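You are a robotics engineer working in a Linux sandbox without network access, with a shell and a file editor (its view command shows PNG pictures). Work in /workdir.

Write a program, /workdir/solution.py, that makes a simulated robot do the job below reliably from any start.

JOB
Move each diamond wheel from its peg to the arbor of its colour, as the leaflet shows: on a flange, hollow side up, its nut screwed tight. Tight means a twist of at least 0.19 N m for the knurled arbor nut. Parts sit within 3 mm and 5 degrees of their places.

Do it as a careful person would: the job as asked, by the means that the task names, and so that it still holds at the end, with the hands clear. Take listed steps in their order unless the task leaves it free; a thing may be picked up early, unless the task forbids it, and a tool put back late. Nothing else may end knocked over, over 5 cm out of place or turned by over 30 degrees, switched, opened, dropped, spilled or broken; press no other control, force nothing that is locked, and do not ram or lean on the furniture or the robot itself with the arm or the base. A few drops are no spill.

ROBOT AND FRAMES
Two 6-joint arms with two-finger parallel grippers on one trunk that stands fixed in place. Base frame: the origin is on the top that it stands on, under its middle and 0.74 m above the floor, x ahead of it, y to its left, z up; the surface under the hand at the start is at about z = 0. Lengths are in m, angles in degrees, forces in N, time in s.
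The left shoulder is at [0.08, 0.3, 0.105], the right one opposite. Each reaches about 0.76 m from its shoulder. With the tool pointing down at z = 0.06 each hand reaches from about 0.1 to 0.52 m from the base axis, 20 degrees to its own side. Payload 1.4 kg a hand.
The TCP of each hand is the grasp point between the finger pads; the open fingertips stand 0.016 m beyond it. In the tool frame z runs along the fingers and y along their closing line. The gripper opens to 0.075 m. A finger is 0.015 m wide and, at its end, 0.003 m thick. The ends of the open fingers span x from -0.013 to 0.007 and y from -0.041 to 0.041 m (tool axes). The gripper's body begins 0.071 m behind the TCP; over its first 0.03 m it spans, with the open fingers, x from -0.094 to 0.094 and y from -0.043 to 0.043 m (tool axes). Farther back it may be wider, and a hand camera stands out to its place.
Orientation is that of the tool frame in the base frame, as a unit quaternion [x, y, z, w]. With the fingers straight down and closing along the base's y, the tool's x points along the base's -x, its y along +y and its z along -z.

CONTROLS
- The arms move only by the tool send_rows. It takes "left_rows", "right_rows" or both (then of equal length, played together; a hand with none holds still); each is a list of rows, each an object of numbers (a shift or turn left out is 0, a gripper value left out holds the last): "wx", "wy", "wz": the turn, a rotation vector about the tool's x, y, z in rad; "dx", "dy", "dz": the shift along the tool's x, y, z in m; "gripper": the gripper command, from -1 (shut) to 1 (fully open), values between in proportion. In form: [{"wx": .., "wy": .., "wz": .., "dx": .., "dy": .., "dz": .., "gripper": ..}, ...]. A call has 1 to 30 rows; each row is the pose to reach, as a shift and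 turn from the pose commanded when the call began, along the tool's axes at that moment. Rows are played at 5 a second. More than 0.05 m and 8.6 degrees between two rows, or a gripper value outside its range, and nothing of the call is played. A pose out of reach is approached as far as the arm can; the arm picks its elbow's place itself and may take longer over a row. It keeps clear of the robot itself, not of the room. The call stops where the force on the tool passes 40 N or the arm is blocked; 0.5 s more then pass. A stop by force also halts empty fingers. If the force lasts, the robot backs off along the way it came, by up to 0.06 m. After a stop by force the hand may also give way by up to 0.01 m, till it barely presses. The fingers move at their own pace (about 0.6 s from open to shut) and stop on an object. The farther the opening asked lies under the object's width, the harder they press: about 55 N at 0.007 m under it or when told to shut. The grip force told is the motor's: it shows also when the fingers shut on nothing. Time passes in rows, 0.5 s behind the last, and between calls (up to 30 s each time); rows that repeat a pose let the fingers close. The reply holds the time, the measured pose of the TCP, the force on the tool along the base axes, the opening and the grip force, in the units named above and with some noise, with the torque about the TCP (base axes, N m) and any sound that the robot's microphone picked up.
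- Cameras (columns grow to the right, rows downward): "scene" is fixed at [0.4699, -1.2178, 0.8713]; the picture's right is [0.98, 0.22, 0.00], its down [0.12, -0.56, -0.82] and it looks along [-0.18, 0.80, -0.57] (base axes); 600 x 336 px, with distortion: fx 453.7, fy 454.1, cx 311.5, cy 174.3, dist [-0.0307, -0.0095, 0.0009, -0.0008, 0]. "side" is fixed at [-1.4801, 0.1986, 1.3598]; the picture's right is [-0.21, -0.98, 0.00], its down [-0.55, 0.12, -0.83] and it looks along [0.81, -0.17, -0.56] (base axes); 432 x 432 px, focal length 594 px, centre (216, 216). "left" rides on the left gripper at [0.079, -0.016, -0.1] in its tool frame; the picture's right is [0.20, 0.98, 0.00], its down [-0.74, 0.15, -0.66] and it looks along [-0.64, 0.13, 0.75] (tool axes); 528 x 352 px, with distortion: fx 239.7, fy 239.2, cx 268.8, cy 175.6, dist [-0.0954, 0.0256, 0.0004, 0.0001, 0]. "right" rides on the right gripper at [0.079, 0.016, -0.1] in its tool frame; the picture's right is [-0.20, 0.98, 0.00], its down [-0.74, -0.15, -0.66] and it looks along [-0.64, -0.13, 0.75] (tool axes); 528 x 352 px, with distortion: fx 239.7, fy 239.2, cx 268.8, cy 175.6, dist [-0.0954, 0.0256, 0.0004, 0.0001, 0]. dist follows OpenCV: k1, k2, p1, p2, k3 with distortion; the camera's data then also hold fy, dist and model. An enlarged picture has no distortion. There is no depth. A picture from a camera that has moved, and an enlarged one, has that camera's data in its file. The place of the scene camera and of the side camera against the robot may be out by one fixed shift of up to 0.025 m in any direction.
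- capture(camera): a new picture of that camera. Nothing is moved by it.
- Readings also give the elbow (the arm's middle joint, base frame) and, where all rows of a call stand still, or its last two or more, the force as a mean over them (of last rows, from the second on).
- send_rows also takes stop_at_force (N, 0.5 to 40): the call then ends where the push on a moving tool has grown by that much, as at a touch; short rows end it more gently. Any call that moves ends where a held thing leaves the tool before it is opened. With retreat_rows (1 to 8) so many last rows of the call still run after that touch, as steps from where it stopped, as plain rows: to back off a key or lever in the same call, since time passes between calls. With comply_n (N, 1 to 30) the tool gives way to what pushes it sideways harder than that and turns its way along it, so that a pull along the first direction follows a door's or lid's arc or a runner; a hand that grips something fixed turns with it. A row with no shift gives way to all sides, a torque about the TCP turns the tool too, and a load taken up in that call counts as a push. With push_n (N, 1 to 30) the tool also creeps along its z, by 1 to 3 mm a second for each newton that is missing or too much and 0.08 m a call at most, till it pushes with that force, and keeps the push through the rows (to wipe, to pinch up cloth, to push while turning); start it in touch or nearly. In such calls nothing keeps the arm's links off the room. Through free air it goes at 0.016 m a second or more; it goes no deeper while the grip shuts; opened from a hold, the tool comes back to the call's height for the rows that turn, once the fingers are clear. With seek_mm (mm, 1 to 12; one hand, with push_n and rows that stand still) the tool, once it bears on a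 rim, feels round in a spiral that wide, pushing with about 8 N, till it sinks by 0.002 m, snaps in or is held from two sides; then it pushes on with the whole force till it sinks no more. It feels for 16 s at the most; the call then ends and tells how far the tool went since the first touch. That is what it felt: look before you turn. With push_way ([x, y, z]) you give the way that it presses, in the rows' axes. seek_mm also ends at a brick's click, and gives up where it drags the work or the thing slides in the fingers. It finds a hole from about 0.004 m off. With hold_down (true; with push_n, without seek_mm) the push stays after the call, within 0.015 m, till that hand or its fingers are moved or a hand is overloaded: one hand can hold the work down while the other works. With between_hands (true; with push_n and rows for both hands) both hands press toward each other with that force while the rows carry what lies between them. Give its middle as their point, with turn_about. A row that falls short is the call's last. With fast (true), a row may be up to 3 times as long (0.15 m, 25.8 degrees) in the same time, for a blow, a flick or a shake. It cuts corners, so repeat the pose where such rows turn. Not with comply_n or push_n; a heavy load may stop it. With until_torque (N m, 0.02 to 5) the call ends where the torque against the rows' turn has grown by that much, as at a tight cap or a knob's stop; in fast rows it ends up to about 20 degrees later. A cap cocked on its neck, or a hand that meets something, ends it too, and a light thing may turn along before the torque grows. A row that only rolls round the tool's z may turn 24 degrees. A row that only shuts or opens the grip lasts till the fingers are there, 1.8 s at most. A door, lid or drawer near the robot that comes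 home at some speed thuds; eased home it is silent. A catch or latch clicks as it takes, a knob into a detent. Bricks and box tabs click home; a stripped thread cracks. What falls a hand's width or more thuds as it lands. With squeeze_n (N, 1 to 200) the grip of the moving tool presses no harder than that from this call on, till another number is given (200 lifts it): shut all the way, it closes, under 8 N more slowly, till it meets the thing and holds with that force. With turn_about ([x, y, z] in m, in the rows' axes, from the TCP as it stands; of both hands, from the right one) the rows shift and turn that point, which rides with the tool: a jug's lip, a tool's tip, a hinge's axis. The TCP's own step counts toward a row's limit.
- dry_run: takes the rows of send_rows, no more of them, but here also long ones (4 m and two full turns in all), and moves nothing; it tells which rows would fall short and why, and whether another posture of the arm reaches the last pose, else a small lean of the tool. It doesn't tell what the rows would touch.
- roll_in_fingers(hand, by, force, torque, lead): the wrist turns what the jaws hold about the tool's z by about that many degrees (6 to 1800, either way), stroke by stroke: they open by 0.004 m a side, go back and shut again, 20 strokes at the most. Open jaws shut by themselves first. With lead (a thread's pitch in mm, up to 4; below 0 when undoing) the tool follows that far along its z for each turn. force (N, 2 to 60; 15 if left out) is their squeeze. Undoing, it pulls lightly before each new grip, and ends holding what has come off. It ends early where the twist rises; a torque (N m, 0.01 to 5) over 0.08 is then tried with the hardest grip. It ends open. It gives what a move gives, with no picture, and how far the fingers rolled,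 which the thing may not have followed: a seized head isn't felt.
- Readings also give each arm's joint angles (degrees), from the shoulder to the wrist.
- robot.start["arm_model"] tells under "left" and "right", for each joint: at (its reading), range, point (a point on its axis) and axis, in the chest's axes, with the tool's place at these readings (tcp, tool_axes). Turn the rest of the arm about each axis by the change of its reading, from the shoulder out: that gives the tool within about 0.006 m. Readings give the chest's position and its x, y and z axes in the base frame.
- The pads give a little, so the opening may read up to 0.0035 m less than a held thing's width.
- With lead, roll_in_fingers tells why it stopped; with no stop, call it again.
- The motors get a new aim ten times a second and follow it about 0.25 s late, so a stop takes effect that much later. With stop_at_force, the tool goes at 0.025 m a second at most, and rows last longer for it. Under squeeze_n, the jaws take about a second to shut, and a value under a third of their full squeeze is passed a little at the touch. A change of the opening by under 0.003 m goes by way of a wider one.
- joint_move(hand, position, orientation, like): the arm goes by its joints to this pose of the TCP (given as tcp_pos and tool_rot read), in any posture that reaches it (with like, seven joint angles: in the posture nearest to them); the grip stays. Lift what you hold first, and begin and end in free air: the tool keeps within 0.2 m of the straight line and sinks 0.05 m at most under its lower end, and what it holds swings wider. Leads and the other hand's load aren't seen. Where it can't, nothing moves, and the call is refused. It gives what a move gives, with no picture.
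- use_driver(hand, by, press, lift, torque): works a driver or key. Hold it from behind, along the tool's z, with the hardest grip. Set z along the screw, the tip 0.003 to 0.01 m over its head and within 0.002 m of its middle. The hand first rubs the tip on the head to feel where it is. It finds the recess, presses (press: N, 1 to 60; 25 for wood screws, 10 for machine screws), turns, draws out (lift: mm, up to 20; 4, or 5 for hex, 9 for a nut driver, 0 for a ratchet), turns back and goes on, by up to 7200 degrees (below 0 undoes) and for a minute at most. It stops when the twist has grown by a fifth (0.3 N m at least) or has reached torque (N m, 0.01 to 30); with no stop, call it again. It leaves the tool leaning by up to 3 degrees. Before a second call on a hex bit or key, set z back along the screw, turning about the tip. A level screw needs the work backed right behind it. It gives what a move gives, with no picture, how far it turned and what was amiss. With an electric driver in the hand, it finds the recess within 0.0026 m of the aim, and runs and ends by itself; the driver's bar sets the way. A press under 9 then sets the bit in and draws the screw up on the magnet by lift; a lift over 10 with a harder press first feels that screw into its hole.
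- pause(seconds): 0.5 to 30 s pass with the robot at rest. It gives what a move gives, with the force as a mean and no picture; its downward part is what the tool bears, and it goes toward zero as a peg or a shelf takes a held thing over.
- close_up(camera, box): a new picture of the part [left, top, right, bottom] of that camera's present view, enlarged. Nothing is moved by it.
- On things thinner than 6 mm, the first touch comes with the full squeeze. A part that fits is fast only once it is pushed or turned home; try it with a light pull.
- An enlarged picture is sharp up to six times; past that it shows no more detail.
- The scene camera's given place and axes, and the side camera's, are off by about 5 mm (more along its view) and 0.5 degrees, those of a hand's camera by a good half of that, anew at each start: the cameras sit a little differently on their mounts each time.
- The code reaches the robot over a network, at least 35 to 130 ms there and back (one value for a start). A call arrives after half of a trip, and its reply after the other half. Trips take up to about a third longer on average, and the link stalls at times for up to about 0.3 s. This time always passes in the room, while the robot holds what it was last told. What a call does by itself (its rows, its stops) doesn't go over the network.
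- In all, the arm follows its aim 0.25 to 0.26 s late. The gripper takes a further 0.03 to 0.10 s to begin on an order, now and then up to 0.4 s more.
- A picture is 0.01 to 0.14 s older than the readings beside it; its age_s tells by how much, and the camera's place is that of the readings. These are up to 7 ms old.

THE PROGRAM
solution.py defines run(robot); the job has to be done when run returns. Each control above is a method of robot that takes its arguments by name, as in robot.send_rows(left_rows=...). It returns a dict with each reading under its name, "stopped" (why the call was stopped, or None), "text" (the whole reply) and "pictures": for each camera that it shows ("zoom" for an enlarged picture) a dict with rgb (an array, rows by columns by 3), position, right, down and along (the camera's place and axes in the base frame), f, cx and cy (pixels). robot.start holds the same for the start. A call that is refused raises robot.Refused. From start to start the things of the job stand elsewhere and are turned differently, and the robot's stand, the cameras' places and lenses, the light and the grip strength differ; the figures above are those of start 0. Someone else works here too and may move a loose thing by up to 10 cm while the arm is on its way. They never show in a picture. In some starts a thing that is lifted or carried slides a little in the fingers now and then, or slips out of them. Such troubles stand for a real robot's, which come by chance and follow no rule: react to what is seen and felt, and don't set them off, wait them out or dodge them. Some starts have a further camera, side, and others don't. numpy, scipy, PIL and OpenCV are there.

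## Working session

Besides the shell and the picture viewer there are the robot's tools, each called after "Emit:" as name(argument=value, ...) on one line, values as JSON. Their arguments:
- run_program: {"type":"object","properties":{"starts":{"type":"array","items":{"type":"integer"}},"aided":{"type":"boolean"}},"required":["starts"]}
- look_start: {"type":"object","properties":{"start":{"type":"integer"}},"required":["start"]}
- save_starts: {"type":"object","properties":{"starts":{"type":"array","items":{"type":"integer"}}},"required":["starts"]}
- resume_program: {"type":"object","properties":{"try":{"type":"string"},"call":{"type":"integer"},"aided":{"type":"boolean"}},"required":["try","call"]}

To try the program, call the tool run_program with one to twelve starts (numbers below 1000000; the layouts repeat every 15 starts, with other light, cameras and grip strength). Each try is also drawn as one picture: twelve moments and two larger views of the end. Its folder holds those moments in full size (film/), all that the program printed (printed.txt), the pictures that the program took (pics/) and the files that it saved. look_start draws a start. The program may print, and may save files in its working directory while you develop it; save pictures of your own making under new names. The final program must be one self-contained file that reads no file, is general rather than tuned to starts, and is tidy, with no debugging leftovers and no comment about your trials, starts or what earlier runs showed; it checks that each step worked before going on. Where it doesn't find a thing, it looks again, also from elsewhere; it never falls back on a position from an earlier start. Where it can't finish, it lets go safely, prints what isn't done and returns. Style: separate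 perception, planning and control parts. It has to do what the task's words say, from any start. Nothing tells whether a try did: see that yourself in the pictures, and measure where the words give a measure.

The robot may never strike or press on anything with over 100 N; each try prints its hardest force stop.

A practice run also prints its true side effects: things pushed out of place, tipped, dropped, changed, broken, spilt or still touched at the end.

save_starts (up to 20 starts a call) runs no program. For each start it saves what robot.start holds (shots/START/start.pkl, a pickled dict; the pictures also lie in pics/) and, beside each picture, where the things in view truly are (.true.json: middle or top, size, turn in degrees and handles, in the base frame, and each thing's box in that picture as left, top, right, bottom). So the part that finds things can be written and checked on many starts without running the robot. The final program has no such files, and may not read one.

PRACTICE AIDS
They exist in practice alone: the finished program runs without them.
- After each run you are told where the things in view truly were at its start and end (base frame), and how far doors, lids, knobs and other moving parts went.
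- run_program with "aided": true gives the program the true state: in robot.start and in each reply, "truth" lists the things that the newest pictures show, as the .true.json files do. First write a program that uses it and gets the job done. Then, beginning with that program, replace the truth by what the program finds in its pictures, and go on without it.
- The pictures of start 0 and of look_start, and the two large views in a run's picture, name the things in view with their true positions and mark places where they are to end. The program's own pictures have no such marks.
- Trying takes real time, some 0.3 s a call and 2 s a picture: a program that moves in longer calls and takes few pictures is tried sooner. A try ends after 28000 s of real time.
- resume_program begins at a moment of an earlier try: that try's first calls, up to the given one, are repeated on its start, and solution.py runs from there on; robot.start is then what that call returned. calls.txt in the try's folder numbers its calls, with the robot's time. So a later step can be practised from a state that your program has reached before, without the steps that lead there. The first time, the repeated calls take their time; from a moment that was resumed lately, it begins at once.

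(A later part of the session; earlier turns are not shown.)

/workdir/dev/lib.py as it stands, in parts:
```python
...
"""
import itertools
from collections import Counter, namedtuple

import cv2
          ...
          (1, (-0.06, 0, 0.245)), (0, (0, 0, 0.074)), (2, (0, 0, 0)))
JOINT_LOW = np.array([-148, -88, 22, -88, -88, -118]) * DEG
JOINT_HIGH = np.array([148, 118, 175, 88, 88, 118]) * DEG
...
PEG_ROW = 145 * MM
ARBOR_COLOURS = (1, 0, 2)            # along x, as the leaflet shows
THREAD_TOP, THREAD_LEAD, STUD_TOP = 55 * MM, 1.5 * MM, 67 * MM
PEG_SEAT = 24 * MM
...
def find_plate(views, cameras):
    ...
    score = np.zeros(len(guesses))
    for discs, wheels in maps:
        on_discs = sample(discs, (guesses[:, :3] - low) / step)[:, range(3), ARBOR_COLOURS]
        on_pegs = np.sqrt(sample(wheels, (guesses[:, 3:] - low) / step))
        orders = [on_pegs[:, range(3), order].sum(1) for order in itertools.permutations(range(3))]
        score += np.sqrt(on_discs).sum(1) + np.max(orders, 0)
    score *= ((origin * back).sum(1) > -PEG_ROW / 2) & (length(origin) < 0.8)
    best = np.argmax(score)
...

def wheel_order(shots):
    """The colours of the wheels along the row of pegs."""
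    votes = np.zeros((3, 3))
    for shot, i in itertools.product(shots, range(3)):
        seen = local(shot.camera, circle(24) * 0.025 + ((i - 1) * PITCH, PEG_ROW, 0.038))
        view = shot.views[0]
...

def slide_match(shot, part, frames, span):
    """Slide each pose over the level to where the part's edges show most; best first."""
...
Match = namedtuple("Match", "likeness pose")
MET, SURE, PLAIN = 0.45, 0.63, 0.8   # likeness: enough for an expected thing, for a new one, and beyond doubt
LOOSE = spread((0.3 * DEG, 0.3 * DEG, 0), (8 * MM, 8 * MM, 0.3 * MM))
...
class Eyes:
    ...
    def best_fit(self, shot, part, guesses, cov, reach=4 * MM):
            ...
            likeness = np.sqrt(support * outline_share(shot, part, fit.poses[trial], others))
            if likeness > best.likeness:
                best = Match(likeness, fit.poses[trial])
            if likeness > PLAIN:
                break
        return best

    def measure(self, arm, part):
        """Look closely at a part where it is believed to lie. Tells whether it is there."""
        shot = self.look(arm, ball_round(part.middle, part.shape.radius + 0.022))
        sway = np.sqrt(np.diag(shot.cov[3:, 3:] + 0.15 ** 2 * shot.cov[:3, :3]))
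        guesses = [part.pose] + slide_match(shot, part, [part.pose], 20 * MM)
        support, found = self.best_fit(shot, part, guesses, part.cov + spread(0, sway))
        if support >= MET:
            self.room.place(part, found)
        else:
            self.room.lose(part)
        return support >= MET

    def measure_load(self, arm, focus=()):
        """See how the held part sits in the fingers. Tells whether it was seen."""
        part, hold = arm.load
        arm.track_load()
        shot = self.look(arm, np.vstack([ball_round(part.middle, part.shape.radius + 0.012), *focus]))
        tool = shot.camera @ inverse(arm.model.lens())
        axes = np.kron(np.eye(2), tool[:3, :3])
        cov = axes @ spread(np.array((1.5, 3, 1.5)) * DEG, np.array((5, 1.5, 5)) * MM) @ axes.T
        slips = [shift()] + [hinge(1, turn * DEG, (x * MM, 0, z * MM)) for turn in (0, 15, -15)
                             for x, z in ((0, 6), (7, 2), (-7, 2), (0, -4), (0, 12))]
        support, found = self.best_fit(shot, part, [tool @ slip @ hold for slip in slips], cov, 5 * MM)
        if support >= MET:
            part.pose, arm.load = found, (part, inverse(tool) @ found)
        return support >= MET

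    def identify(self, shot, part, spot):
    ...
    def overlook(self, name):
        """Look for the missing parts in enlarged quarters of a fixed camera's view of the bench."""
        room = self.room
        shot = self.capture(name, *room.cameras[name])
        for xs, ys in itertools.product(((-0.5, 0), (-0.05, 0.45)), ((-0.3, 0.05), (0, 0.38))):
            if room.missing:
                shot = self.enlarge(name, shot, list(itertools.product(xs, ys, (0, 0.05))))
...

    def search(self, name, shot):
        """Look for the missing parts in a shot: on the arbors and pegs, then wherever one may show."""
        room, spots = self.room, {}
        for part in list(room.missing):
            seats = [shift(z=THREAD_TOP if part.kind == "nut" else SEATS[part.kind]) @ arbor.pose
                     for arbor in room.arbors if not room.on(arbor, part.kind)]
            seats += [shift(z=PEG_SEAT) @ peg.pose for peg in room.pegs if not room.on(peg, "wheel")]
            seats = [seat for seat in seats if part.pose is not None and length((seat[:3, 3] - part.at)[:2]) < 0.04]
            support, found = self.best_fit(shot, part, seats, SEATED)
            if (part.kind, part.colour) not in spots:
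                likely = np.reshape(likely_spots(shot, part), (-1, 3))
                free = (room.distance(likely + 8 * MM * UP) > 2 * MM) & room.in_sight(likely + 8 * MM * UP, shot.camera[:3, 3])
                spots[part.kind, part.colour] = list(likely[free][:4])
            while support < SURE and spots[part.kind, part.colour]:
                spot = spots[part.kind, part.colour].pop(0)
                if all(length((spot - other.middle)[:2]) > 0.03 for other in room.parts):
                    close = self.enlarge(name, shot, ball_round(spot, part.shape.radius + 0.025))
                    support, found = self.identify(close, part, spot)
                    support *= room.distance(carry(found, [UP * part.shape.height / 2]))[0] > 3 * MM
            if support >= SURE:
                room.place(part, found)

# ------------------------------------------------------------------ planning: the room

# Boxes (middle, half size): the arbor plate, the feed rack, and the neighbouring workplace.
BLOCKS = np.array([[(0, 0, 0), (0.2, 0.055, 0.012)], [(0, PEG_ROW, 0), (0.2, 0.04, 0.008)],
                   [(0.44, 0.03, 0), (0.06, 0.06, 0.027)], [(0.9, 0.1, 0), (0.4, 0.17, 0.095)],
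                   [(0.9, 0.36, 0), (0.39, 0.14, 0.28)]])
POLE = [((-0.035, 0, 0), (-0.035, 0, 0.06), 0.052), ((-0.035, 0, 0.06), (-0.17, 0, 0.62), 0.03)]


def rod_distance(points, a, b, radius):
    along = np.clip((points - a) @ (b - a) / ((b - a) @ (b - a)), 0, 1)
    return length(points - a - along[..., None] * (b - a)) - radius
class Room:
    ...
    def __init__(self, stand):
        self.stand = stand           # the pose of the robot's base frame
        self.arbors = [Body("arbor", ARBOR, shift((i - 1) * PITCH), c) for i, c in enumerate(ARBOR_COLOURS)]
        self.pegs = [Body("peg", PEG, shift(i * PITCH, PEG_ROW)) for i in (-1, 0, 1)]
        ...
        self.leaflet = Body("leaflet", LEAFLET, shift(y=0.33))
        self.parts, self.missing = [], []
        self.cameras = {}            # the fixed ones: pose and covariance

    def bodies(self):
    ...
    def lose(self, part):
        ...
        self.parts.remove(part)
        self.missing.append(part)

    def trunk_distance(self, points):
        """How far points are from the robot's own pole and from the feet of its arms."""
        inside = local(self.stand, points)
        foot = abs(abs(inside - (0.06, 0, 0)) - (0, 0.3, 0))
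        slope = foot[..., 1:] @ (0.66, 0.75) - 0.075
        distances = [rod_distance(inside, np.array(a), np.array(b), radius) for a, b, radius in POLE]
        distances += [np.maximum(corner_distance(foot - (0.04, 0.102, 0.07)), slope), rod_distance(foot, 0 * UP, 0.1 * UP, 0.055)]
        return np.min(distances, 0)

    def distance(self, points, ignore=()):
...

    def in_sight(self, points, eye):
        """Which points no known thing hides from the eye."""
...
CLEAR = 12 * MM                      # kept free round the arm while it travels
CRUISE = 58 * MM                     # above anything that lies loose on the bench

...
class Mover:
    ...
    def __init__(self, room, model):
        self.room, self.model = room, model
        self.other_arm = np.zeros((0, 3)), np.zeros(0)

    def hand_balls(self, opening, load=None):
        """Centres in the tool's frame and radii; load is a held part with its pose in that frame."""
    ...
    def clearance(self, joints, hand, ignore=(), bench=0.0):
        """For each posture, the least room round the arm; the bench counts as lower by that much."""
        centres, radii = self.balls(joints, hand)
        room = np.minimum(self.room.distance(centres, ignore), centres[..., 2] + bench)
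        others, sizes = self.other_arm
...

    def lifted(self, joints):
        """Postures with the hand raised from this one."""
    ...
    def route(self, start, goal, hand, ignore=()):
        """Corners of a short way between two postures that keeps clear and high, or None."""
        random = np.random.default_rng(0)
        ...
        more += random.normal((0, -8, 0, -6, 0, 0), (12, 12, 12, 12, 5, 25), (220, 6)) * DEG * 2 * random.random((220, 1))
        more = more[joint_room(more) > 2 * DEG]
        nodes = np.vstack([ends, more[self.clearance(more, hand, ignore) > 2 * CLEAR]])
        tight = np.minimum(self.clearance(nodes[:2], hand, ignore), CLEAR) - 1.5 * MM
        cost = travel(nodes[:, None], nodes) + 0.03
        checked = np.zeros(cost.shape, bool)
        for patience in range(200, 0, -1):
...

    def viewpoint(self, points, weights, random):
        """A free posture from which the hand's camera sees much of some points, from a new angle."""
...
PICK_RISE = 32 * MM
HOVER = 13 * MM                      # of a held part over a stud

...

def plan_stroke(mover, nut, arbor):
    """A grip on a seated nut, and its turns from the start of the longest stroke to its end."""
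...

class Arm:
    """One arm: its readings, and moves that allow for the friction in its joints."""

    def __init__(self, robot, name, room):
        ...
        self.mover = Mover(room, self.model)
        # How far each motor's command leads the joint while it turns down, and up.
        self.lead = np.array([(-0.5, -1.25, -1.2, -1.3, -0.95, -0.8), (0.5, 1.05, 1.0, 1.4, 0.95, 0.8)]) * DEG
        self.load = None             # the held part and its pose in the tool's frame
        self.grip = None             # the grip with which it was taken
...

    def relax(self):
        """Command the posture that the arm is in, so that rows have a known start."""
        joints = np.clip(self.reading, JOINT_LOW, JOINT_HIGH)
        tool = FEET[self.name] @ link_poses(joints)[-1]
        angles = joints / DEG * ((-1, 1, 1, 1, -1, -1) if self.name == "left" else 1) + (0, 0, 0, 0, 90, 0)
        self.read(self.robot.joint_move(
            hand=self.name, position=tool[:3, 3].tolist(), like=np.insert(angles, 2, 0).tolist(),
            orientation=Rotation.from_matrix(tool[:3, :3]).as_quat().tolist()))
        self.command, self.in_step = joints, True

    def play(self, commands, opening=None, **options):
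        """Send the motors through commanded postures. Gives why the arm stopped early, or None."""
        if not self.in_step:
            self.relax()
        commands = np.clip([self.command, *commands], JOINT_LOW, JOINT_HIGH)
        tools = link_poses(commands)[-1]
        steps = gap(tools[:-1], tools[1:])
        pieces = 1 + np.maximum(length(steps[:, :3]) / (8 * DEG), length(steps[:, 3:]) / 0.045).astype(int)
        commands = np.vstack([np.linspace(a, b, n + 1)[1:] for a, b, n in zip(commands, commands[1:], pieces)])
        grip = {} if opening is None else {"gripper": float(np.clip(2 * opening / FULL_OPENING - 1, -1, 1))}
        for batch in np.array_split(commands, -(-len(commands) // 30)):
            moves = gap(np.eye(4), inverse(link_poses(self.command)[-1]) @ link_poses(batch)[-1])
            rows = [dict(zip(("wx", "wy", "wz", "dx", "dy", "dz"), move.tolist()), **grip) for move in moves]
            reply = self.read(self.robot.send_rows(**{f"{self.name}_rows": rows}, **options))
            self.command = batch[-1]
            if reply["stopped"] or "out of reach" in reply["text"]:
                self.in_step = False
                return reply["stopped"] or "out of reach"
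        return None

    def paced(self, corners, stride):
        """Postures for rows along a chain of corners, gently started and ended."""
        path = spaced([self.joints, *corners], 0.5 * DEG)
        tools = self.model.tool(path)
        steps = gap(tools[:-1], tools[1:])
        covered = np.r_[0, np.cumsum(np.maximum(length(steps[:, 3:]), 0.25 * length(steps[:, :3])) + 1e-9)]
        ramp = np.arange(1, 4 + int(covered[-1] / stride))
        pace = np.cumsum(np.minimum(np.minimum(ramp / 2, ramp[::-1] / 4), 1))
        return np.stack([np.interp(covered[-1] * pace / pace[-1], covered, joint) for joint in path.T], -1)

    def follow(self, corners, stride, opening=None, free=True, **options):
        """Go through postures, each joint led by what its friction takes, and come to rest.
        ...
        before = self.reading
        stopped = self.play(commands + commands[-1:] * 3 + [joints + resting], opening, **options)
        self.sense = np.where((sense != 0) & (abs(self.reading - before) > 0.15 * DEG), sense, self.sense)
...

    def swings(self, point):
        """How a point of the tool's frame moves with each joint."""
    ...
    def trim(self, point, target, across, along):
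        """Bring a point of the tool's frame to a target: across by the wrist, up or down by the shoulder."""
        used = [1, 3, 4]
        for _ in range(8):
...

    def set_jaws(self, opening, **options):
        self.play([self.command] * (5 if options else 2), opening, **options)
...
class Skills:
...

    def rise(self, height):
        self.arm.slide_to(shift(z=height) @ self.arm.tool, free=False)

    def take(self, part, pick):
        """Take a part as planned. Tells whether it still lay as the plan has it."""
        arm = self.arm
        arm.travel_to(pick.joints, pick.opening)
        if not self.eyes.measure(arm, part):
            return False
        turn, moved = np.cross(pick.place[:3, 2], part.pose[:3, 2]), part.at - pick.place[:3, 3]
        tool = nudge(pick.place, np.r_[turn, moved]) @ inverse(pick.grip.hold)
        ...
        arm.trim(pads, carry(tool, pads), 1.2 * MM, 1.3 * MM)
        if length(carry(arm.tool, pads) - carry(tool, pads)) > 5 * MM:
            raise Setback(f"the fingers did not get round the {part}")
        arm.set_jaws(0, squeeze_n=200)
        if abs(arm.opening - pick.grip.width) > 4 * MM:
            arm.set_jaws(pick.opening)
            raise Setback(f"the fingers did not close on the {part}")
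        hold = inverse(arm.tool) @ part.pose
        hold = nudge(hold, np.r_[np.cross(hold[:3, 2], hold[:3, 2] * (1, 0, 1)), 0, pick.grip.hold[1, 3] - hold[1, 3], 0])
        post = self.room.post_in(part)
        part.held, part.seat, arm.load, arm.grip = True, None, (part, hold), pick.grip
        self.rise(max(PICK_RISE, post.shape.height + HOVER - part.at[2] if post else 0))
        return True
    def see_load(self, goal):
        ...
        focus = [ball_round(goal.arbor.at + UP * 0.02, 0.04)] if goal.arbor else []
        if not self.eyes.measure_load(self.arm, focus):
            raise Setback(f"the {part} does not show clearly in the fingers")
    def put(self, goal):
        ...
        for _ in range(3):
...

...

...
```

```bash
cd /workdir/dev; python - <<'E'
from ed import *
rep('import itertools\n','import itertools\nimport re\n')
rep('[-148, -88, 22,','[-148, -88, 29,')
# ---- perception
rep('''            if likeness > best.likeness:
                best = Match(likeness, fit.poses[trial])
            if likeness > PLAIN:
                break''','''            if likeness > best.likeness + 0.03:
                best = Match(likeness, fit.poses[trial])
            if likeness > PLAIN:
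                break''')
rep('MET, SURE, PLAIN = 0.45, 0.63, 0.8 ','MET, SURE, PLAIN = 0.48, 0.63, 0.77')
rep('''ARBOR_COLOURS = (1, 0, 2)            # along x, as the leaflet shows
''','')
rep('''    for discs, wheels in maps:
        on_discs = sample(discs, (guesses[:, :3] - low) / step)[:, range(3), ARBOR_COLOURS]
        on_pegs = np.sqrt(sample(wheels, (guesses[:, 3:] - low) / step))
        orders = [on_pegs[:, range(3), order].sum(1) for order in itertools.permutations(range(3))]
        score += np.sqrt(on_discs).sum(1) + np.max(orders, 0)
''','''    for row in range(2):
        paint = sum(np.sqrt(sample(levels[row], (guesses[:, 3 * row:3 * row + 3] - low) / step)) for levels in maps)
        score += np.max([paint[:, range(3), order].sum(1) for order in itertools.permutations(range(3))], 0)
''')
rep('''def wheel_order(shots):
    """The colours of the wheels along the row of pegs."""''','''def colour_order(shots, y, z):
    """The colours along a row of three painted rings."""''')
rep('((i - 1) * PITCH, PEG_ROW, 0.038))','((i - 1) * PITCH, y, z))')
rep('[Body("arbor", ARBOR, shift((i - 1) * PITCH), c) for i, c in enumerate(ARBOR_COLOURS)]','[Body("arbor", ARBOR, shift(i * PITCH)) for i in (-1, 0, 1)]')
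rep('''    for peg, colour in zip(room.pegs, wheel_order(shots.values())):''','''    for arbor, colour in zip(room.arbors, colour_order(shots.values(), 0, 15 * MM)):
        arbor.colour = colour
    for peg, colour in zip(room.pegs, colour_order(shots.values(), PEG_ROW, 38 * MM)):''')
between('''    def measure(self''','''    def measure_load(''','''    def measure(self, arm, part):
        """Look closely at a part where it is believed to lie. Tells whether it is there."""
        shot = self.look(arm, ball_round(part.middle, part.shape.radius + 0.022))
        sway = np.sqrt(np.diag(shot.cov[3:, 3:] + 0.15 ** 2 * shot.cov[:3, :3]))
        guesses = [part.pose] + slide_match(shot, part, [part.pose], 20 * MM)
        match = self.best_fit(shot, part, guesses, part.cov + spread(0, sway))
        if match.likeness < (MET if part.seat else PLAIN):
            fresh = self.identify(shot, part, part.middle)
            match = fresh if fresh.likeness > max(SURE, match.likeness + 0.08) else match
        if match.likeness >= MET:
            self.room.place(part, match.pose)
        else:
            self.room.lose(part)
        self.review(shot, part)
        return match.likeness >= MET

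    def review(self, shot, measured=None):
        """Miss the loose parts that a hand's camera should show plainly, and does not."""
        shot, eye = shot._replace(views=shot.views[:1]), shot.camera[:3, 3]
        for part in [part for part in self.room.parts if not (part.seat or part.held or part is measured)]:
            rim = part.middle + circle(8) * 0.025
            if well_shown(shot.camera, rim).all() and self.room.in_sight(rim, eye, [part]).all():
                guesses = [part.pose] + slide_match(shot, part, [part.pose], 10 * MM)
                if self.best_fit(shot, part, guesses, part.cov).likeness < 0.8 * MET:
                    self.room.lose(part)

''')
rep('''        support, found = self.best_fit(shot, part, [tool @ slip @ hold for slip in slips], cov, 5 * MM)
        if support >= MET:
            part.pose, arm.load = found, (part, inverse(tool) @ found)
        return support >= MET''','''        match = self.best_fit(shot, part, [tool @ slip @ hold for slip in slips], cov, 5 * MM)
        if match.likeness >= MET:
            part.pose, arm.load = match.pose, (part, inverse(tool) @ match.pose)
        return match.likeness >= MET''')
between('''    def search(self, name, shot):''',None,'''    def search(self, name, shot):
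        """Look for the missing parts in a shot: on the arbors and pegs, then wherever one may show."""
        room, spots, eye = self.room, {}, shot.camera[:3, 3]
        if name != "side" and any(part.pose is not None for part in room.missing):
            leaflet = find_leaflet([shot], room.leaflet.pose, (0.03, 0.04, 12 * DEG))
            room.leaflet.pose = room.leaflet.pose if leaflet is None else leaflet
        for part in list(room.missing):
            match = self.best_fit(shot, part, room.seats_near(part), SEATED)
            if str(part) not in spots:
                likely = np.reshape(likely_spots(shot, part), (-1, 3))
                tops = likely + UP * part.shape.height / 2
                free = (room.distance(tops, room.fixtures) > 2 * MM) & room.in_sight(tops, eye, room.fixtures)
                spots[str(part)] = list(likely[free][:4])
            while match.likeness < SURE and spots[str(part)]:
                spot = spots[str(part)].pop(0)
                if all(length((spot - other.middle)[:2]) > 0.03 for other in room.parts):
                    match = self.examine(name, shot, part, spot)
            if match.likeness >= SURE:
                room.place(part, match.pose)

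    def examine(self, name, shot, part, spot):
        """The match at a spot, less where the part could not be or has been missed before."""
        shot = self.enlarge(name, shot, ball_round(spot, part.shape.radius + 0.025))
        likeness, frame = self.identify(shot, part, spot)
        if likeness < MET:
            return Match(0, frame)
        middle = carry(frame, UP * part.shape.height / 2)
        likeness *= self.room.distance(carry(frame, part.shape.skin), [self.room.leaflet]).min() > -6 * MM
        if part.kind == "nut":
            likeness *= 1.3 - 0.55 * brightness(shot, middle + 0.75 * (carry(frame, part.shape.skin) - middle))
        misses = sum(kind == part.kind and length(middle - place) < 0.015 for kind, place in self.room.missed)
        return Match(likeness - 0.04 * np.clip(misses - 1, 0, 3), frame)
''')
rep('def slide_match(','''def brightness(shot, points):
    """How bright the brighter of some points show, against the picture as a whole."""
    view = shot.views[-1]
    grey = sample(view.channels, view.project(local(shot.camera, points)))[:, GREY]
    return np.percentile(grey, 80) / (np.median(view.channels[..., GREY]) + 1)


def slide_match(''')
rep('''        self.parts, self.missing = [], []
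''','''        self.parts, self.missing = [], []
        self.missed = []             # where parts were looked for in vain: kind and middle
''')
rep('''        self.missing.append(part)

''','''        self.missing.append(part)
        self.missed.append((part.kind, part.middle))

    def seats_near(self, part):
        """Poses of a missing part on the free arbors and pegs near where it was last."""
        height = THREAD_TOP if part.kind == "nut" else SEATS[part.kind]
        seats = [shift(z=height) @ arbor.pose for arbor in self.arbors if not self.on(arbor, part.kind)]
        seats += [shift(z=PEG_SEAT) @ peg.pose for peg in self.pegs if not self.on(peg, "wheel")]
        return [seat for seat in seats if part.pose is not None and length((seat[:3, 3] - part.at)[:2]) < 0.1]

''')
between('''    def in_sight(self''',None,'''    def in_sight(self, points, eye, ignore=()):
        """Which points no known thing hides from the eye."""
        steps = np.linspace(0.02, 0.6, 20)[:, None, None]
        rays = points + np.minimum(steps, length(eye - points)[:, None]) * unit(eye - points)
        seen = (self.distance(rays, self.bodies()) > 0).all(0)
        for body in self.bodies():
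            if body not in ignore:
                seen &= ~body.shape.hides(local(body.pose, points), local(body.pose, eye), 3 * MM)
        return seen
''')
# ---- motion
rep('''        self.other_arm = np.zeros((0, 3)), np.zeros(0)
''','''        self.other_arm = np.zeros((0, 3)), np.zeros(0)
        self.shunned = []            # postures that have failed
''')
between('''        room = np.minimum(self.room.distance(centres, ignore), centres[..., 2] + bench)''','''    def lifted(''','''        room = np.minimum(self.room.distance(centres, ignore), centres[..., 2] + bench) - radii
        upper_arm, rest = centres[..., :3, :], centres[..., 3:, :]
        body = self.room.trunk_distance(rest)
        for centre, size in zip(*self.other_arm):
            if size > 0.015:
                body = np.minimum(body, length(rest - centre) - size - 0.01)
        body = np.where(radii[3:] > 0, body - radii[3:], np.inf)
        body = np.maximum(0.4 * (body - 12 * MM), body - BODY_MARGIN)
        own = length(rest[..., 7:, None, :] - upper_arm[..., None, :, :]).min(-1) - 0.05 - radii[10:]
        failed = travel(joints[..., None, :], np.reshape(self.shunned, (-1, 6))) - 15 * MM
        return np.concatenate([room[..., 1:], body, own, failed], -1).min(-1)

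    def height(self, joints, hand):
        """For each posture, how high the lowest point of the hand and its load is."""
        centres, radii = self.balls(joints, hand)
        return (centres[..., 2] - radii)[..., 10:].min(-1)

''')
rep('''CRUISE = 58 * MM ''','''BODY_MARGIN = 30 * MM                # more round its own body, which the robot will not come near
CRUISE = 58 * MM ''')
rep('''        more = more[joint_room(more) > 2 * DEG]
''','''        drops = self.height(more[::2], hand) - CRUISE - random.uniform(0.005, 0.06, 110)
        more[::2] = self.model.joints_for(pose(at=-UP * drops[:, None]) @ self.model.tool(more[::2]))
        more = more[joint_room(more) > 2 * DEG]
''')
rep('''        cost = travel(nodes[:, None], nodes) + 0.03
''','''        cost = travel(nodes[:, None], nodes) + 0.03 + self.fall(nodes, hand)
        cost = (cost + cost.T) / 2
''')
between('''        centres, radii = self.balls(joints, hand)
        low = ''','''    def viewpoint(''','''        rates = 4 * (self.height(joints, hand) < CRUISE) + 3 * np.clip(2 - room / CLEAR, 0, 1) + 10 * self.fall(joints, hand)
        return length(np.diff(self.model.tool(joints)[:, :2, 3], axis=0)) @ rates[1:]

    def fall(self, joints, hand):
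        """A cost for holding a part higher than it has to go."""
        return 2 * np.maximum(self.height(joints, hand) - STUD_TOP - 2 * CLEAR, 0) * (hand[1] == 0).any()

    def rest_posture(self):
        """A high posture, with the upper arm upright, that faces away from the arbors."""
        postures = np.array([(swing, 0, 42, 82, 0, 0) for swing in range(-75, 76, 15)]) * DEG
        room = np.minimum(self.clearance(postures, self.hand_balls(FULL_OPENING)), 0.04)
        return postures[np.argmax(20 * room + length(self.model.tool(postures)[:, :2, 3]) - 0.1 * abs(postures[:, 0]))]

''')
rep('''that keeps clear and high, or None''','''that keeps clear, or None''')
rep('HOVER = 13 * MM ','HOVER = 15 * MM ')
# ---- arm
rep('''class Arm:
    """One arm: its readings, and moves that allow for the friction in its joints."""
''','''def move_joints(robot, hand, joints):
    """Command a posture outright."""
    tool = FEET[hand] @ link_poses(joints)[-1]
    angles = joints / DEG * ((-1, 1, 1, 1, -1, -1) if hand == "left" else 1) + (0, 0, 0, 0, 90, 0)
    return robot.joint_move(hand=hand, position=tool[:3, 3].tolist(), like=np.insert(angles, 2, 0).tolist(),
                            orientation=Rotation.from_matrix(tool[:3, :3]).as_quat().tolist())


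class Arm:
    """One arm: its readings, and moves that allow for the friction in its joints."""

    # About how far each motor's command leads its joint while it turns down, and up.
    LEAD = np.array([(-0.6, -1.55, -1.2, -1.15, -1.1, -0.8), (0.55, 1.1, 0.75, 1.5, 1.05, 0.85)]) * DEG
''')
between('''        # How far each motor's command leads the joint''','''        self.load = None             #''','''        self.lead = self.LEAD
''')
between('''    def relax(self):''','''    def paced(''','''    def relax(self):
        """After a stop, command the posture that the arm is in, so that rows have a known start."""
        if not self.in_step:
            self.command = np.clip(self.reading, JOINT_LOW, JOINT_HIGH)
            with contextlib.suppress(self.robot.Refused):
                self.in_step = not self.read(move_joints(self.robot, self.name, self.command))["stopped"]
            if not self.in_step:
                self.command = self.reading

    def rows(self, commands, **grip):
        moves = gap(np.eye(4), inverse(link_poses(self.command)[-1]) @ link_poses(commands)[-1])
        return {f"{self.name}_rows": [dict(zip(("wx", "wy", "wz", "dx", "dy", "dz"), move), **grip) for move in moves.tolist()]}

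    def play(self, commands, opening=None, **options):
        """Send the motors through commanded postures. Gives why the arm stopped early, or None."""
        self.relax()
        commands = np.vstack([self.command, np.clip(commands, JOINT_LOW - (0, 0, 2 * DEG, 0, 0, 0), JOINT_HIGH)])
        tools = link_poses(commands)[-1]
        steps = gap(tools[:-1], tools[1:])
        pieces = 1 + np.maximum(length(steps[:, :3]) / (8 * DEG), length(steps[:, 3:]) / 0.045).astype(int)
        commands = np.vstack([np.linspace(a, b, n + 1)[1:] for a, b, n in zip(commands, commands[1:], pieces)])
        grip = {} if opening is None else {"gripper": float(np.clip(2 * opening / FULL_OPENING - 1, -1, 1))}
        for batch in np.array_split(commands, -(-len(commands) // 30)):
            reply = self.read(self.robot.send_rows(**self.rows(batch, **grip), **options))
            self.command = batch[-1]
            if reply["stopped"] or "out of reach" in reply["text"]:
                self.in_step = False
                return reply["stopped"] or "out of reach"
        return None

    def rehearse(self, corners):
        """Ask the robot whether a way keeps clear of its body. Where it does not is shunned."""
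        self.relax()
        path = spaced([self.command, *corners], 2 * DEG)
        path = path[travel(path, self.command) > 0.02]
        if not len(path):
            return True
        path = path[np.linspace(0, len(path) - 1, min(len(path), 30)).astype(int)]
        short = re.search(r"row (\\d+): the arm would meet", self.robot.dry_run(**self.rows(path))["text"])
        if short:
            self.mover.shunned.append(path[int(short[1]) - 1])
        return not short

''')
rep('import itertools\n','import contextlib\nimport itertools\n')
rep('def follow(self, corners, stride, opening=None, free=True, **options):','def follow(self, corners, stride, opening=None, free=True):')
between('''        stopped = self.play(commands + commands[-1:] * 3''','''    def swings(''','''        stopped = self.play(commands + commands[-1:] * 3 + [joints + resting], opening)
        self.sense = np.where((sense != 0) & (abs(self.reading - before) > 0.15 * DEG), sense, self.sense)
        if stopped:
            raise Setback(f"the {self.name} arm was stopped: {stopped}")
        if free:
            miss = np.clip(joints - self.joints, -0.8 * DEG, 0.8 * DEG)
            miss *= np.where(abs(self.reading - before) < DEG, 1, 0.6)
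            self.lead = self.LEAD + np.clip(self.lead - self.LEAD + [sense < 0, sense > 0] * miss, -1.2 * DEG, 1.2 * DEG)

    def travel_to(self, joints, opening=None, onward=()):
        """Go to a posture by a free way, if the robot will also go onward from there as given."""
        hand = self.mover.hand_balls(max(self.opening, opening or 0), self.load)
        for _ in range(5):
            route = self.mover.route(self.joints, joints, hand)
            if route is not None and self.rehearse([*route[1:], *onward]):
                return self.follow(route[1:], 0.02 if self.load else 0.035, opening)
            if route is None or travel(np.array([joints, *onward]), self.mover.shunned[-1]).min() < 0.03:
                break
        self.mover.shunned.append(joints)
        raise Setback(f"the {self.name} arm finds no free way")

    def slide_to(self, tool, free=True):
        """Take the tool along a straight line."""
        line = nudge(self.tool, np.linspace(0, 1, 9)[1:, None] * gap(self.tool, tool))
        joints = self.model.joints_for(line)
        if joint_room(joints[-1]) < -3 * DEG:
            raise Setback(f"the {self.name} arm cannot reach")
        self.follow(joints, 0.009, free=free)

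    def rise(self, height):
        """Lift the tool straight up or, at the end of the arm's reach, by the shoulder."""
        above = shift(z=height) @ self.tool
        if joint_room(self.model.joints_for(above)) > -DEG:
            self.slide_to(above, free=False)
        else:
            self.follow([self.raised(height)], 0.009, free=False)

    def raised(self, height):
        """The posture with the tool higher by that much, through the shoulder alone."""
        return self.joints + np.eye(6)[1] * height / min(self.swings(0 * UP)[1, 2], -0.1)

''')
between('''        used = [1, 3, 4]''','''    def set_jaws(''','''        used, stalls = [1, 3, 4], 0
        for _ in range(8):
            swings, before = self.swings(point)[used], self.reading
            turns = np.linalg.solve(swings.T, target - carry(self.tool, point))
            turns *= abs(turns) * length(swings) > (along, across, across)
            turns[1:] *= turns[0] * swings[0, 2] < 3 * MM            # when too low, up first
            if not turns.any() or stalls > 2:
                break
            self.follow([self.joints + np.clip(turns, -3 * DEG, 3 * DEG) @ np.eye(6)[used]], 0.005)
            stalls = (stalls + 1) * (abs(self.reading - before).max() < 0.2 * DEG)

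''')
# ---- skills
rep('''    def rise(self, height):
        self.arm.slide_to(shift(z=height) @ self.arm.tool, free=False)

''','')
rep('self.rise(','arm.rise(',4)
rep('skills.rise(','arm.rise(')
rep('''        arm.travel_to(pick.joints, pick.opening)
        if not self.eyes.measure(arm, part):
            return False
''','''        arm.set_jaws(pick.opening)
        self.approach(pick)
        missing = len(self.room.missing)
        if not self.eyes.measure(arm, part) or len(self.room.missing) > missing:
            return False
''')
rep('''    def take(self, part, pick):''','''    def approach(self, reach):
        """Travel to the posture from which the hand is to come down."""
        self.arm.travel_to(reach.joints, onward=[self.arm.model.joints_for(reach.place @ inverse(reach.grip.hold))])

    def take(self, part, pick):''')
rep('''        if length(carry(arm.tool, pads) - carry(tool, pads)) > 5 * MM:
''','''        arm.mover.shunned.append(arm.model.joints_for(tool))         # should this fail, try another way next
        if length(carry(arm.tool, pads) - carry(tool, pads)) > 5 * MM:
''')
rep('''        hold = inverse(arm.tool) @ part.pose
''','''        arm.mover.shunned.clear()
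        hold = inverse(arm.tool) @ part.pose
''')
rep('''        if not self.eyes.measure_load(self.arm, focus):''','''        if not self.eyes.measure_load(self.arm, focus) and goal.arbor:''')
rep('''            arm.travel_to(ways[0].joints)
''','''            self.approach(ways[0])
''')
between('''        for _ in range(3):
            arm.slide_to(upright_at(arm, top''','''        raise Setback(f"the {arm.load[0]} did not go''','''        for aside in np.vstack([0 * UP, circle(4) * 1.3 * MM]) @ arm.tool[:3, :3].T * (1, 1, 0):
            arm.slide_to(upright_at(arm, top + UP * 8 * MM))
            self.see_load(goal)
            mouth = arm.load[1][:3, 3]
            sinking = arm.swings(mouth)[1]
            arm.trim(mouth, top + aside + sinking * 4.5 * MM / sinking[2], 0.6 * MM, 2 * MM)
            pressed = arm.raised((top - carry(arm.tool, mouth))[2] - 9 * MM)
            arm.follow([pressed], 3 * MM, free=False)
            for radius in (2 * MM, 5 * MM, 0):
                if carry(arm.tool, mouth)[2] < top[2] - 5 * MM:
                    return
                if radius:
                    rocking = circle(8)[:, :2] * radius / length(arm.swings(mouth)[3:5]) @ np.eye(6)[3:5]
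                    arm.follow([pressed, *(pressed + rocking), pressed], radius * 0.5, free=False)
            arm.rise(HOVER)
''')
between('''        for turn in range(16):''','''    def choices(''','''        for turn in range(17):
            for name in room.cameras if turn % 4 == 3 and not enough() else ():
                self.eyes.overlook(name)
            if enough():
                return
            if turn in (9, 13):
                arm = self.use(next(each for each in self.arms if each is not arm)).arm
            if turn:
                arm.travel_to(arm.mover.viewpoint(cells, weights, self.random))
            shot = self.eyes.look(arm)
            self.eyes.search(arm.name, shot)
            if turn:
                weights = weights * np.where(well_shown(shot.camera, cells) & room.in_sight(cells, shot.camera[:3, 3]), 0.1, 1)

''')
rep('''                views += 1
''','''                views += 1
                self.eyes.review(shot)
''')
between('''        if any(part.kind == kind for part in room.missing) and (''','''    def undone(''','''        if set(room.missing) - self.given_up:
            self.use(self.working or self.arms[0])
            self.survey(lambda: not set(room.missing) - self.given_up)
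            self.given_up = set(room.missing)
        for part, arbor in self.choices(kind):
            transfer = plan_transfer(room, self.arms, part, arbor)
            if transfer and transfer.arm not in self.awake:
                return self.use(transfer.arm)
            if transfer:
                skills = self.use(transfer.arm)
                self.setbacks[part] += 1
                if skills.take(part, transfer.pick):
                    skills.put(transfer.goal)
                self.setbacks[part] -= 1
                return None
        self.start_afresh(kind)
        raise Setback(f"no {kind} can be brought to its arbor")

    def start_afresh(self, kind):
        """Forget what has failed, and where the loose parts of a kind lie."""
        self.setbacks[kind] += 1
        self.given_up = set()
        for arm in self.arms:
            arm.mover.shunned.clear()
        for part in self.room.all_of(kind):
            if not part.seat:
                self.room.lose(part)

    def recover(self):
        """After a setback: get the hand clear, and put down what it still holds."""
        arm = self.working
        if arm is None:
            return
        arm.track_load()
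        if arm.load and not arm.holds():
            self.room.lose(arm.load[0])
            arm.load = None
        if not arm.load and arm.opening < 5 * MM:
            arm.set_jaws(0.02)
        low = arm.mover.height(arm.joints, arm.mover.hand_balls(arm.opening, arm.load))
        if low < STUD_TOP + 5 * MM:
            arm.rise(STUD_TOP + HOVER - low)
        if arm.load:
            Skills(self.room, self.eyes, arm).put(plan_put_down(self.room, arm))

''')
rep('''        room = self.room
        for nut in room.all_of("nut") if kind == "nut" else ():''','''        room = self.room
        if self.working and self.working.load:
            return self.recover()
        for nut in room.all_of("nut") if kind == "nut" else ():''')
rep('''        self.setbacks = Counter()
''','''        self.setbacks = Counter()    # for each part, and for each kind when nothing could be done
        self.given_up = set()        # parts that a whole survey did not find
''')
rep('for _ in range(24):','for _ in range(45):')
rep('''def plan_stroke(''','''def plan_put_down(room, arm):
    """A free place on the bench for the held part."""
    part, hold = arm.load
    for spot in free_spots(room, part, [arm]):
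        if reaches(arm.mover, arm.grip._replace(hold=hold), shift(*spot), PICK_RISE):
            return Goal(shift(*spot), PICK_RISE, None)
    arm.mover.shunned.clear()
    raise Setback(f"there is no place to put the {part} down")


def plan_stroke(''')
E
cat > fl.py <<'E'
from lib import *
import truth as TR,os
from show import true_room
from multiprocessing import Pool
def one(N):
    room=first_look(TR.start(N)['pictures']);t=true_room(N)
    if room is None:return f'{N} NONE'
    g=gap(inverse(room.stand),inverse(t.stand));l=gap(room.leaflet.pose,t.leaflet.pose)
    return f"{N}:{g[2]/DEG:.1f}/{length(g[3:])*1e3:.0f} L{l[2]/DEG:.0f}/{length(l[3:])*1e3:.0f} {''.join(COLOURS[b.colour][0] for b in room.arbors+room.parts)}"
print(*Pool(2).map(one,sorted(map(int,os.listdir('/workdir/shots')))),sep='; ')
E
python fl.py; (python t.py 0 1 2 3 4 5 6 7 > /tmp/a & python t.py 8 9 10 11 12 13 14 > /tmp/b; wait); cat /tmp/a /tmp/b | awk '/==/||/NONE/||!/arbor/||/rror/'
```

```text
0:0.4/13 L-1/1 grbbgr; 1:0.1/12 L1/2 grbbgr; 2:0.0/3 L1/2 grbbgr; 3:-0.2/5 L-0/6 grbbgr; 4:0.4/13 L0/5 grbbgr; 5:-0.0/20 L-0/5 grbbgr; 6:0.0/6 L-1/4 grbbgr; 7:0.3/11 L0/3 grbbgr; 8:0.0/10 L-1/2 grbbgr; 9:0.0/12 L-0/2 grbbgr; 10:0.3/5 L-0/6 grbbgr; 11:-0.4/4 L0/6 grbbgr; 12:0.1/11 L-0/1 grbbgr; 13:-0.0/12 L-0/1 grbbgr; 14:0.2/17 L-0/4 grbbgr; 15:0.2/8 L-0/7 grbbgr; 16:0.1/14 L1/8 grbbgr; 17:-0.1/8 L1/2 grbbgr; 18:-0.4/8 L1/6 grbbgr; 19:0.1/5 L1/5 grbbgr; 20:0.0/8 L1/3 grbbgr; 21:0.2/15 L-1/1 grbbgr; 22:0.3/8 L1/2 grbbgr; 23:-0.2/4 L-0/4 grbbgr; 24:-0.3/16 L-0/2 grbbgr; 25:-0.1/8 L1/2 grbbgr; 26:0.0/18 L1/4 grbbgr; 27:-0.0/12 L-0/1 grbbgr; 28:0.1/13 L-0/1 grbbgr; 29:0.4/12 L-0/4 grbbgr; 30:0.3/16 L-0/1 grbbgr; 31:0.3/8 L1/2 grbbgr; 32:0.1/4 L1/2 grbbgr; 33:-0.1/11 L-0/6 grbbgr; 34:0.2/10 L0/5 grbbgr
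== 0 right [-75.   0.  42.  82.   0.   0.] [ 0.  0. 42. 82.  0.  0.]
== 1 right [-75.   0.  42.  82.   0.   0.] [75.  0. 42. 82.  0.  0.]
   flange [-0.26  0.3 ] [-0.3  -0.04] right 1.05 40 75 [59. 60. 37. 42. -0. -0.] 0.6s 
== 2 right [-75.   0.  42.  82.   0.   0.] [75.  0. 42. 82.  0.  0.]
== 3 right [-75.   0.  42.  82.   0.   0.] [ 0.  0. 42. 82.  0.  0.]
   flange [-0.26  0.3 ] [-0.3 -0. ] right 1.6 45 66 [70. 59. 38. 57. 39. 53.] 0.7s 
== 4 right [-75.   0.  42.  82.   0.   0.] [ 0.  0. 42. 82.  0.  0.]
== 5 right [-75.   0.  42.  82.   0.   0.] [75.  0. 42. 82.  0.  0.]
   flange [-0.24  0.27] [-0.3  -0.04] right 1.09 40 75 [64. 57. 42. 48. 25. 34.] 0.6s 
== 6 right [-75.   0.  42.  82.   0.   0.] [ 0.  0. 42. 82.  0.  0.]
== 7 right [-75.   0.  42.  82.   0.   0.] [75.  0. 42. 82.  0.  0.]
== 8 right [-75.   0.  42.  82.   0.   0.] [ 0.  0. 42. 82.  0.  0.]
== 9 left [75.  0. 42. 82.  0.  0.] [-75.   0.  42.  82.   0.   0.]
== 10 right [-75.   0.  42.  82.   0.   0.] [ 0.  0. 42. 82.  0.  0.]
== 11 right [-75.   0.  42.  82.   0.   0.] [ 0.  0. 42. 82.  0.  0.]
== 12 left [75.  0. 42. 82.  0.  0.] [-75.   0.  42.  82.   0.   0.]
== 13 right [-75.   0.  42.  82.   0.   0.] [75.  0. 42. 82.  0.  0.]
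== 14 right [-75.   0.  42.  82.   0.   0.] [75.  0. 42. 82.  0.  0.]
   flange [-0.29  0.23] [-0.28 -0.04] right 0.85 35 75 [69. 51. 51. 42.  1.  1.] 0.7s 
```

```bash
cd /workdir/dev; python - <<'E'
from ed import *
rep('range(-75, 76, 15)','range(-90, 91, 15)')
s=open('show.py').read().replace("    for peg,c in zip(room.pegs","    for a,c in zip(room.arbors,(1,0,2)):a.colour=c\n    for peg,c in zip(room.pegs");open('show.py','w').write(s)
s=open('wrap.py').read()
s=s.replace("    def a_look(","""    wrap(Arm,'rehearse',None,lambda r,b,t,arm,c:r or L(' REHEARSAL failed',dg(arm.mover.shunned[-1]).round(0)))
    wrap(Room,'lose',lambda room,p:L(' LOSE',p,mm(p.at),sys._getframe(2).f_code.co_name,near_truth(p)))
    wrap(lib,'find_leaflet',None,lambda r,b,t,s,near,span:r is not None and abs(r-near).max()>0 and L(' leaflet',mm(r[:2,3]),dg(r[1,0])))
    wrap(Eyes,'examine',None,lambda r,b,t,*a:r[0]>.5 and L(' examined',round(r[0],2)))
    def a_look(""")
open('wrap.py','w').write(s)
E
(python t.py 0 1 2 3 4 5 6 7 > /tmp/a & python t.py 8 9 10 11 12 13 14 > /tmp/b; wait); cat /tmp/a /tmp/b | awk '/==/||/NONE/||!/arbor/||/rror/'; printf 'import sys;sys.path.insert(0,"/workdir/dev")\nfrom wrap import run\n' > ../solution.py
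```

```text
== 0 right [-90.   0.  42.  82.   0.   0.] [90.  0. 42. 82.  0.  0.]
== 1 right [-90.   0.  42.  82.   0.   0.] [90.  0. 42. 82.  0.  0.]
   flange [-0.26  0.3 ] [-0.3  -0.04] right 1.05 40 75 [59. 60. 37. 42. -0. -0.] 0.7s 
== 2 right [-90.   0.  42.  82.   0.   0.] [90.  0. 42. 82.  0.  0.]
== 3 right [-90.   0.  42.  82.   0.   0.] [90.  0. 42. 82.  0.  0.]
   flange [-0.26  0.3 ] [-0.36  0.02] right 1.41 -40 75 [  76.   64.   39.   65.   39. -109.] 0.7s 
== 4 right [-90.   0.  42.  82.   0.   0.] [90.  0. 42. 82.  0.  0.]
   nut [0.28 0.22] [ 0.18 -0.14] right 1.05 40 62 [ 6. 55. 43. 42. -1. -1.] 0.5s 
== 5 right [-90.   0.  42.  82.   0.   0.] [90.  0. 42. 82.  0.  0.]
   flange [-0.24  0.27] [-0.3  -0.04] right 1.09 40 75 [64. 57. 42. 48. 25. 34.] 0.6s 
== 6 right [-90.   0.  42.  82.   0.   0.] [90.  0. 42. 82.  0.  0.]
   nut [0.33 0.16] [ 0.18 -0.14] right 1.05 40 62 [-2. 49. 53. 37. -1. -1.] 0.6s 
== 7 right [-90.   0.  42.  82.   0.   0.] [90.  0. 42. 82.  0.  0.]
   nut [0.35 0.19] [ 0.16 -0.14] right 1.76 55 62 [ 4. 58. 46. 20.  3.  2.] 0.5s 
== 8 right [-90.   0.  42.  82.   0.   0.] [90.  0. 42. 82.  0.  0.]
   nut [0.27 0.25] [ 0.18 -0.14] right 1.28 45 62 [  5.  57.  40.  39. -17. -18.] 0.6s 
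== 9 left [90.  0. 42. 82.  0.  0.] [-75.   0.  42.  82.   0.   0.]
== 10 right [-90.   0.  42.  82.   0.   0.] [90.  0. 42. 82.  0.  0.]
== 11 right [-90.   0.  42.  82.   0.   0.] [90.  0. 42. 82.  0.  0.]
== 12 left [90.  0. 42. 82.  0.  0.] [-75.   0.  42.  82.   0.   0.]
== 13 right [-90.   0.  42.  82.   0.   0.] [90.  0. 42. 82.  0.  0.]
== 14 right [-90.   0.  42.  82.   0.   0.] [90.  0. 42. 82.  0.  0.]
   flange [-0.29  0.23] [-0.28 -0.04] right 0.85 35 75 [69. 51. 51. 42.  1.  1.] 0.7s 
```

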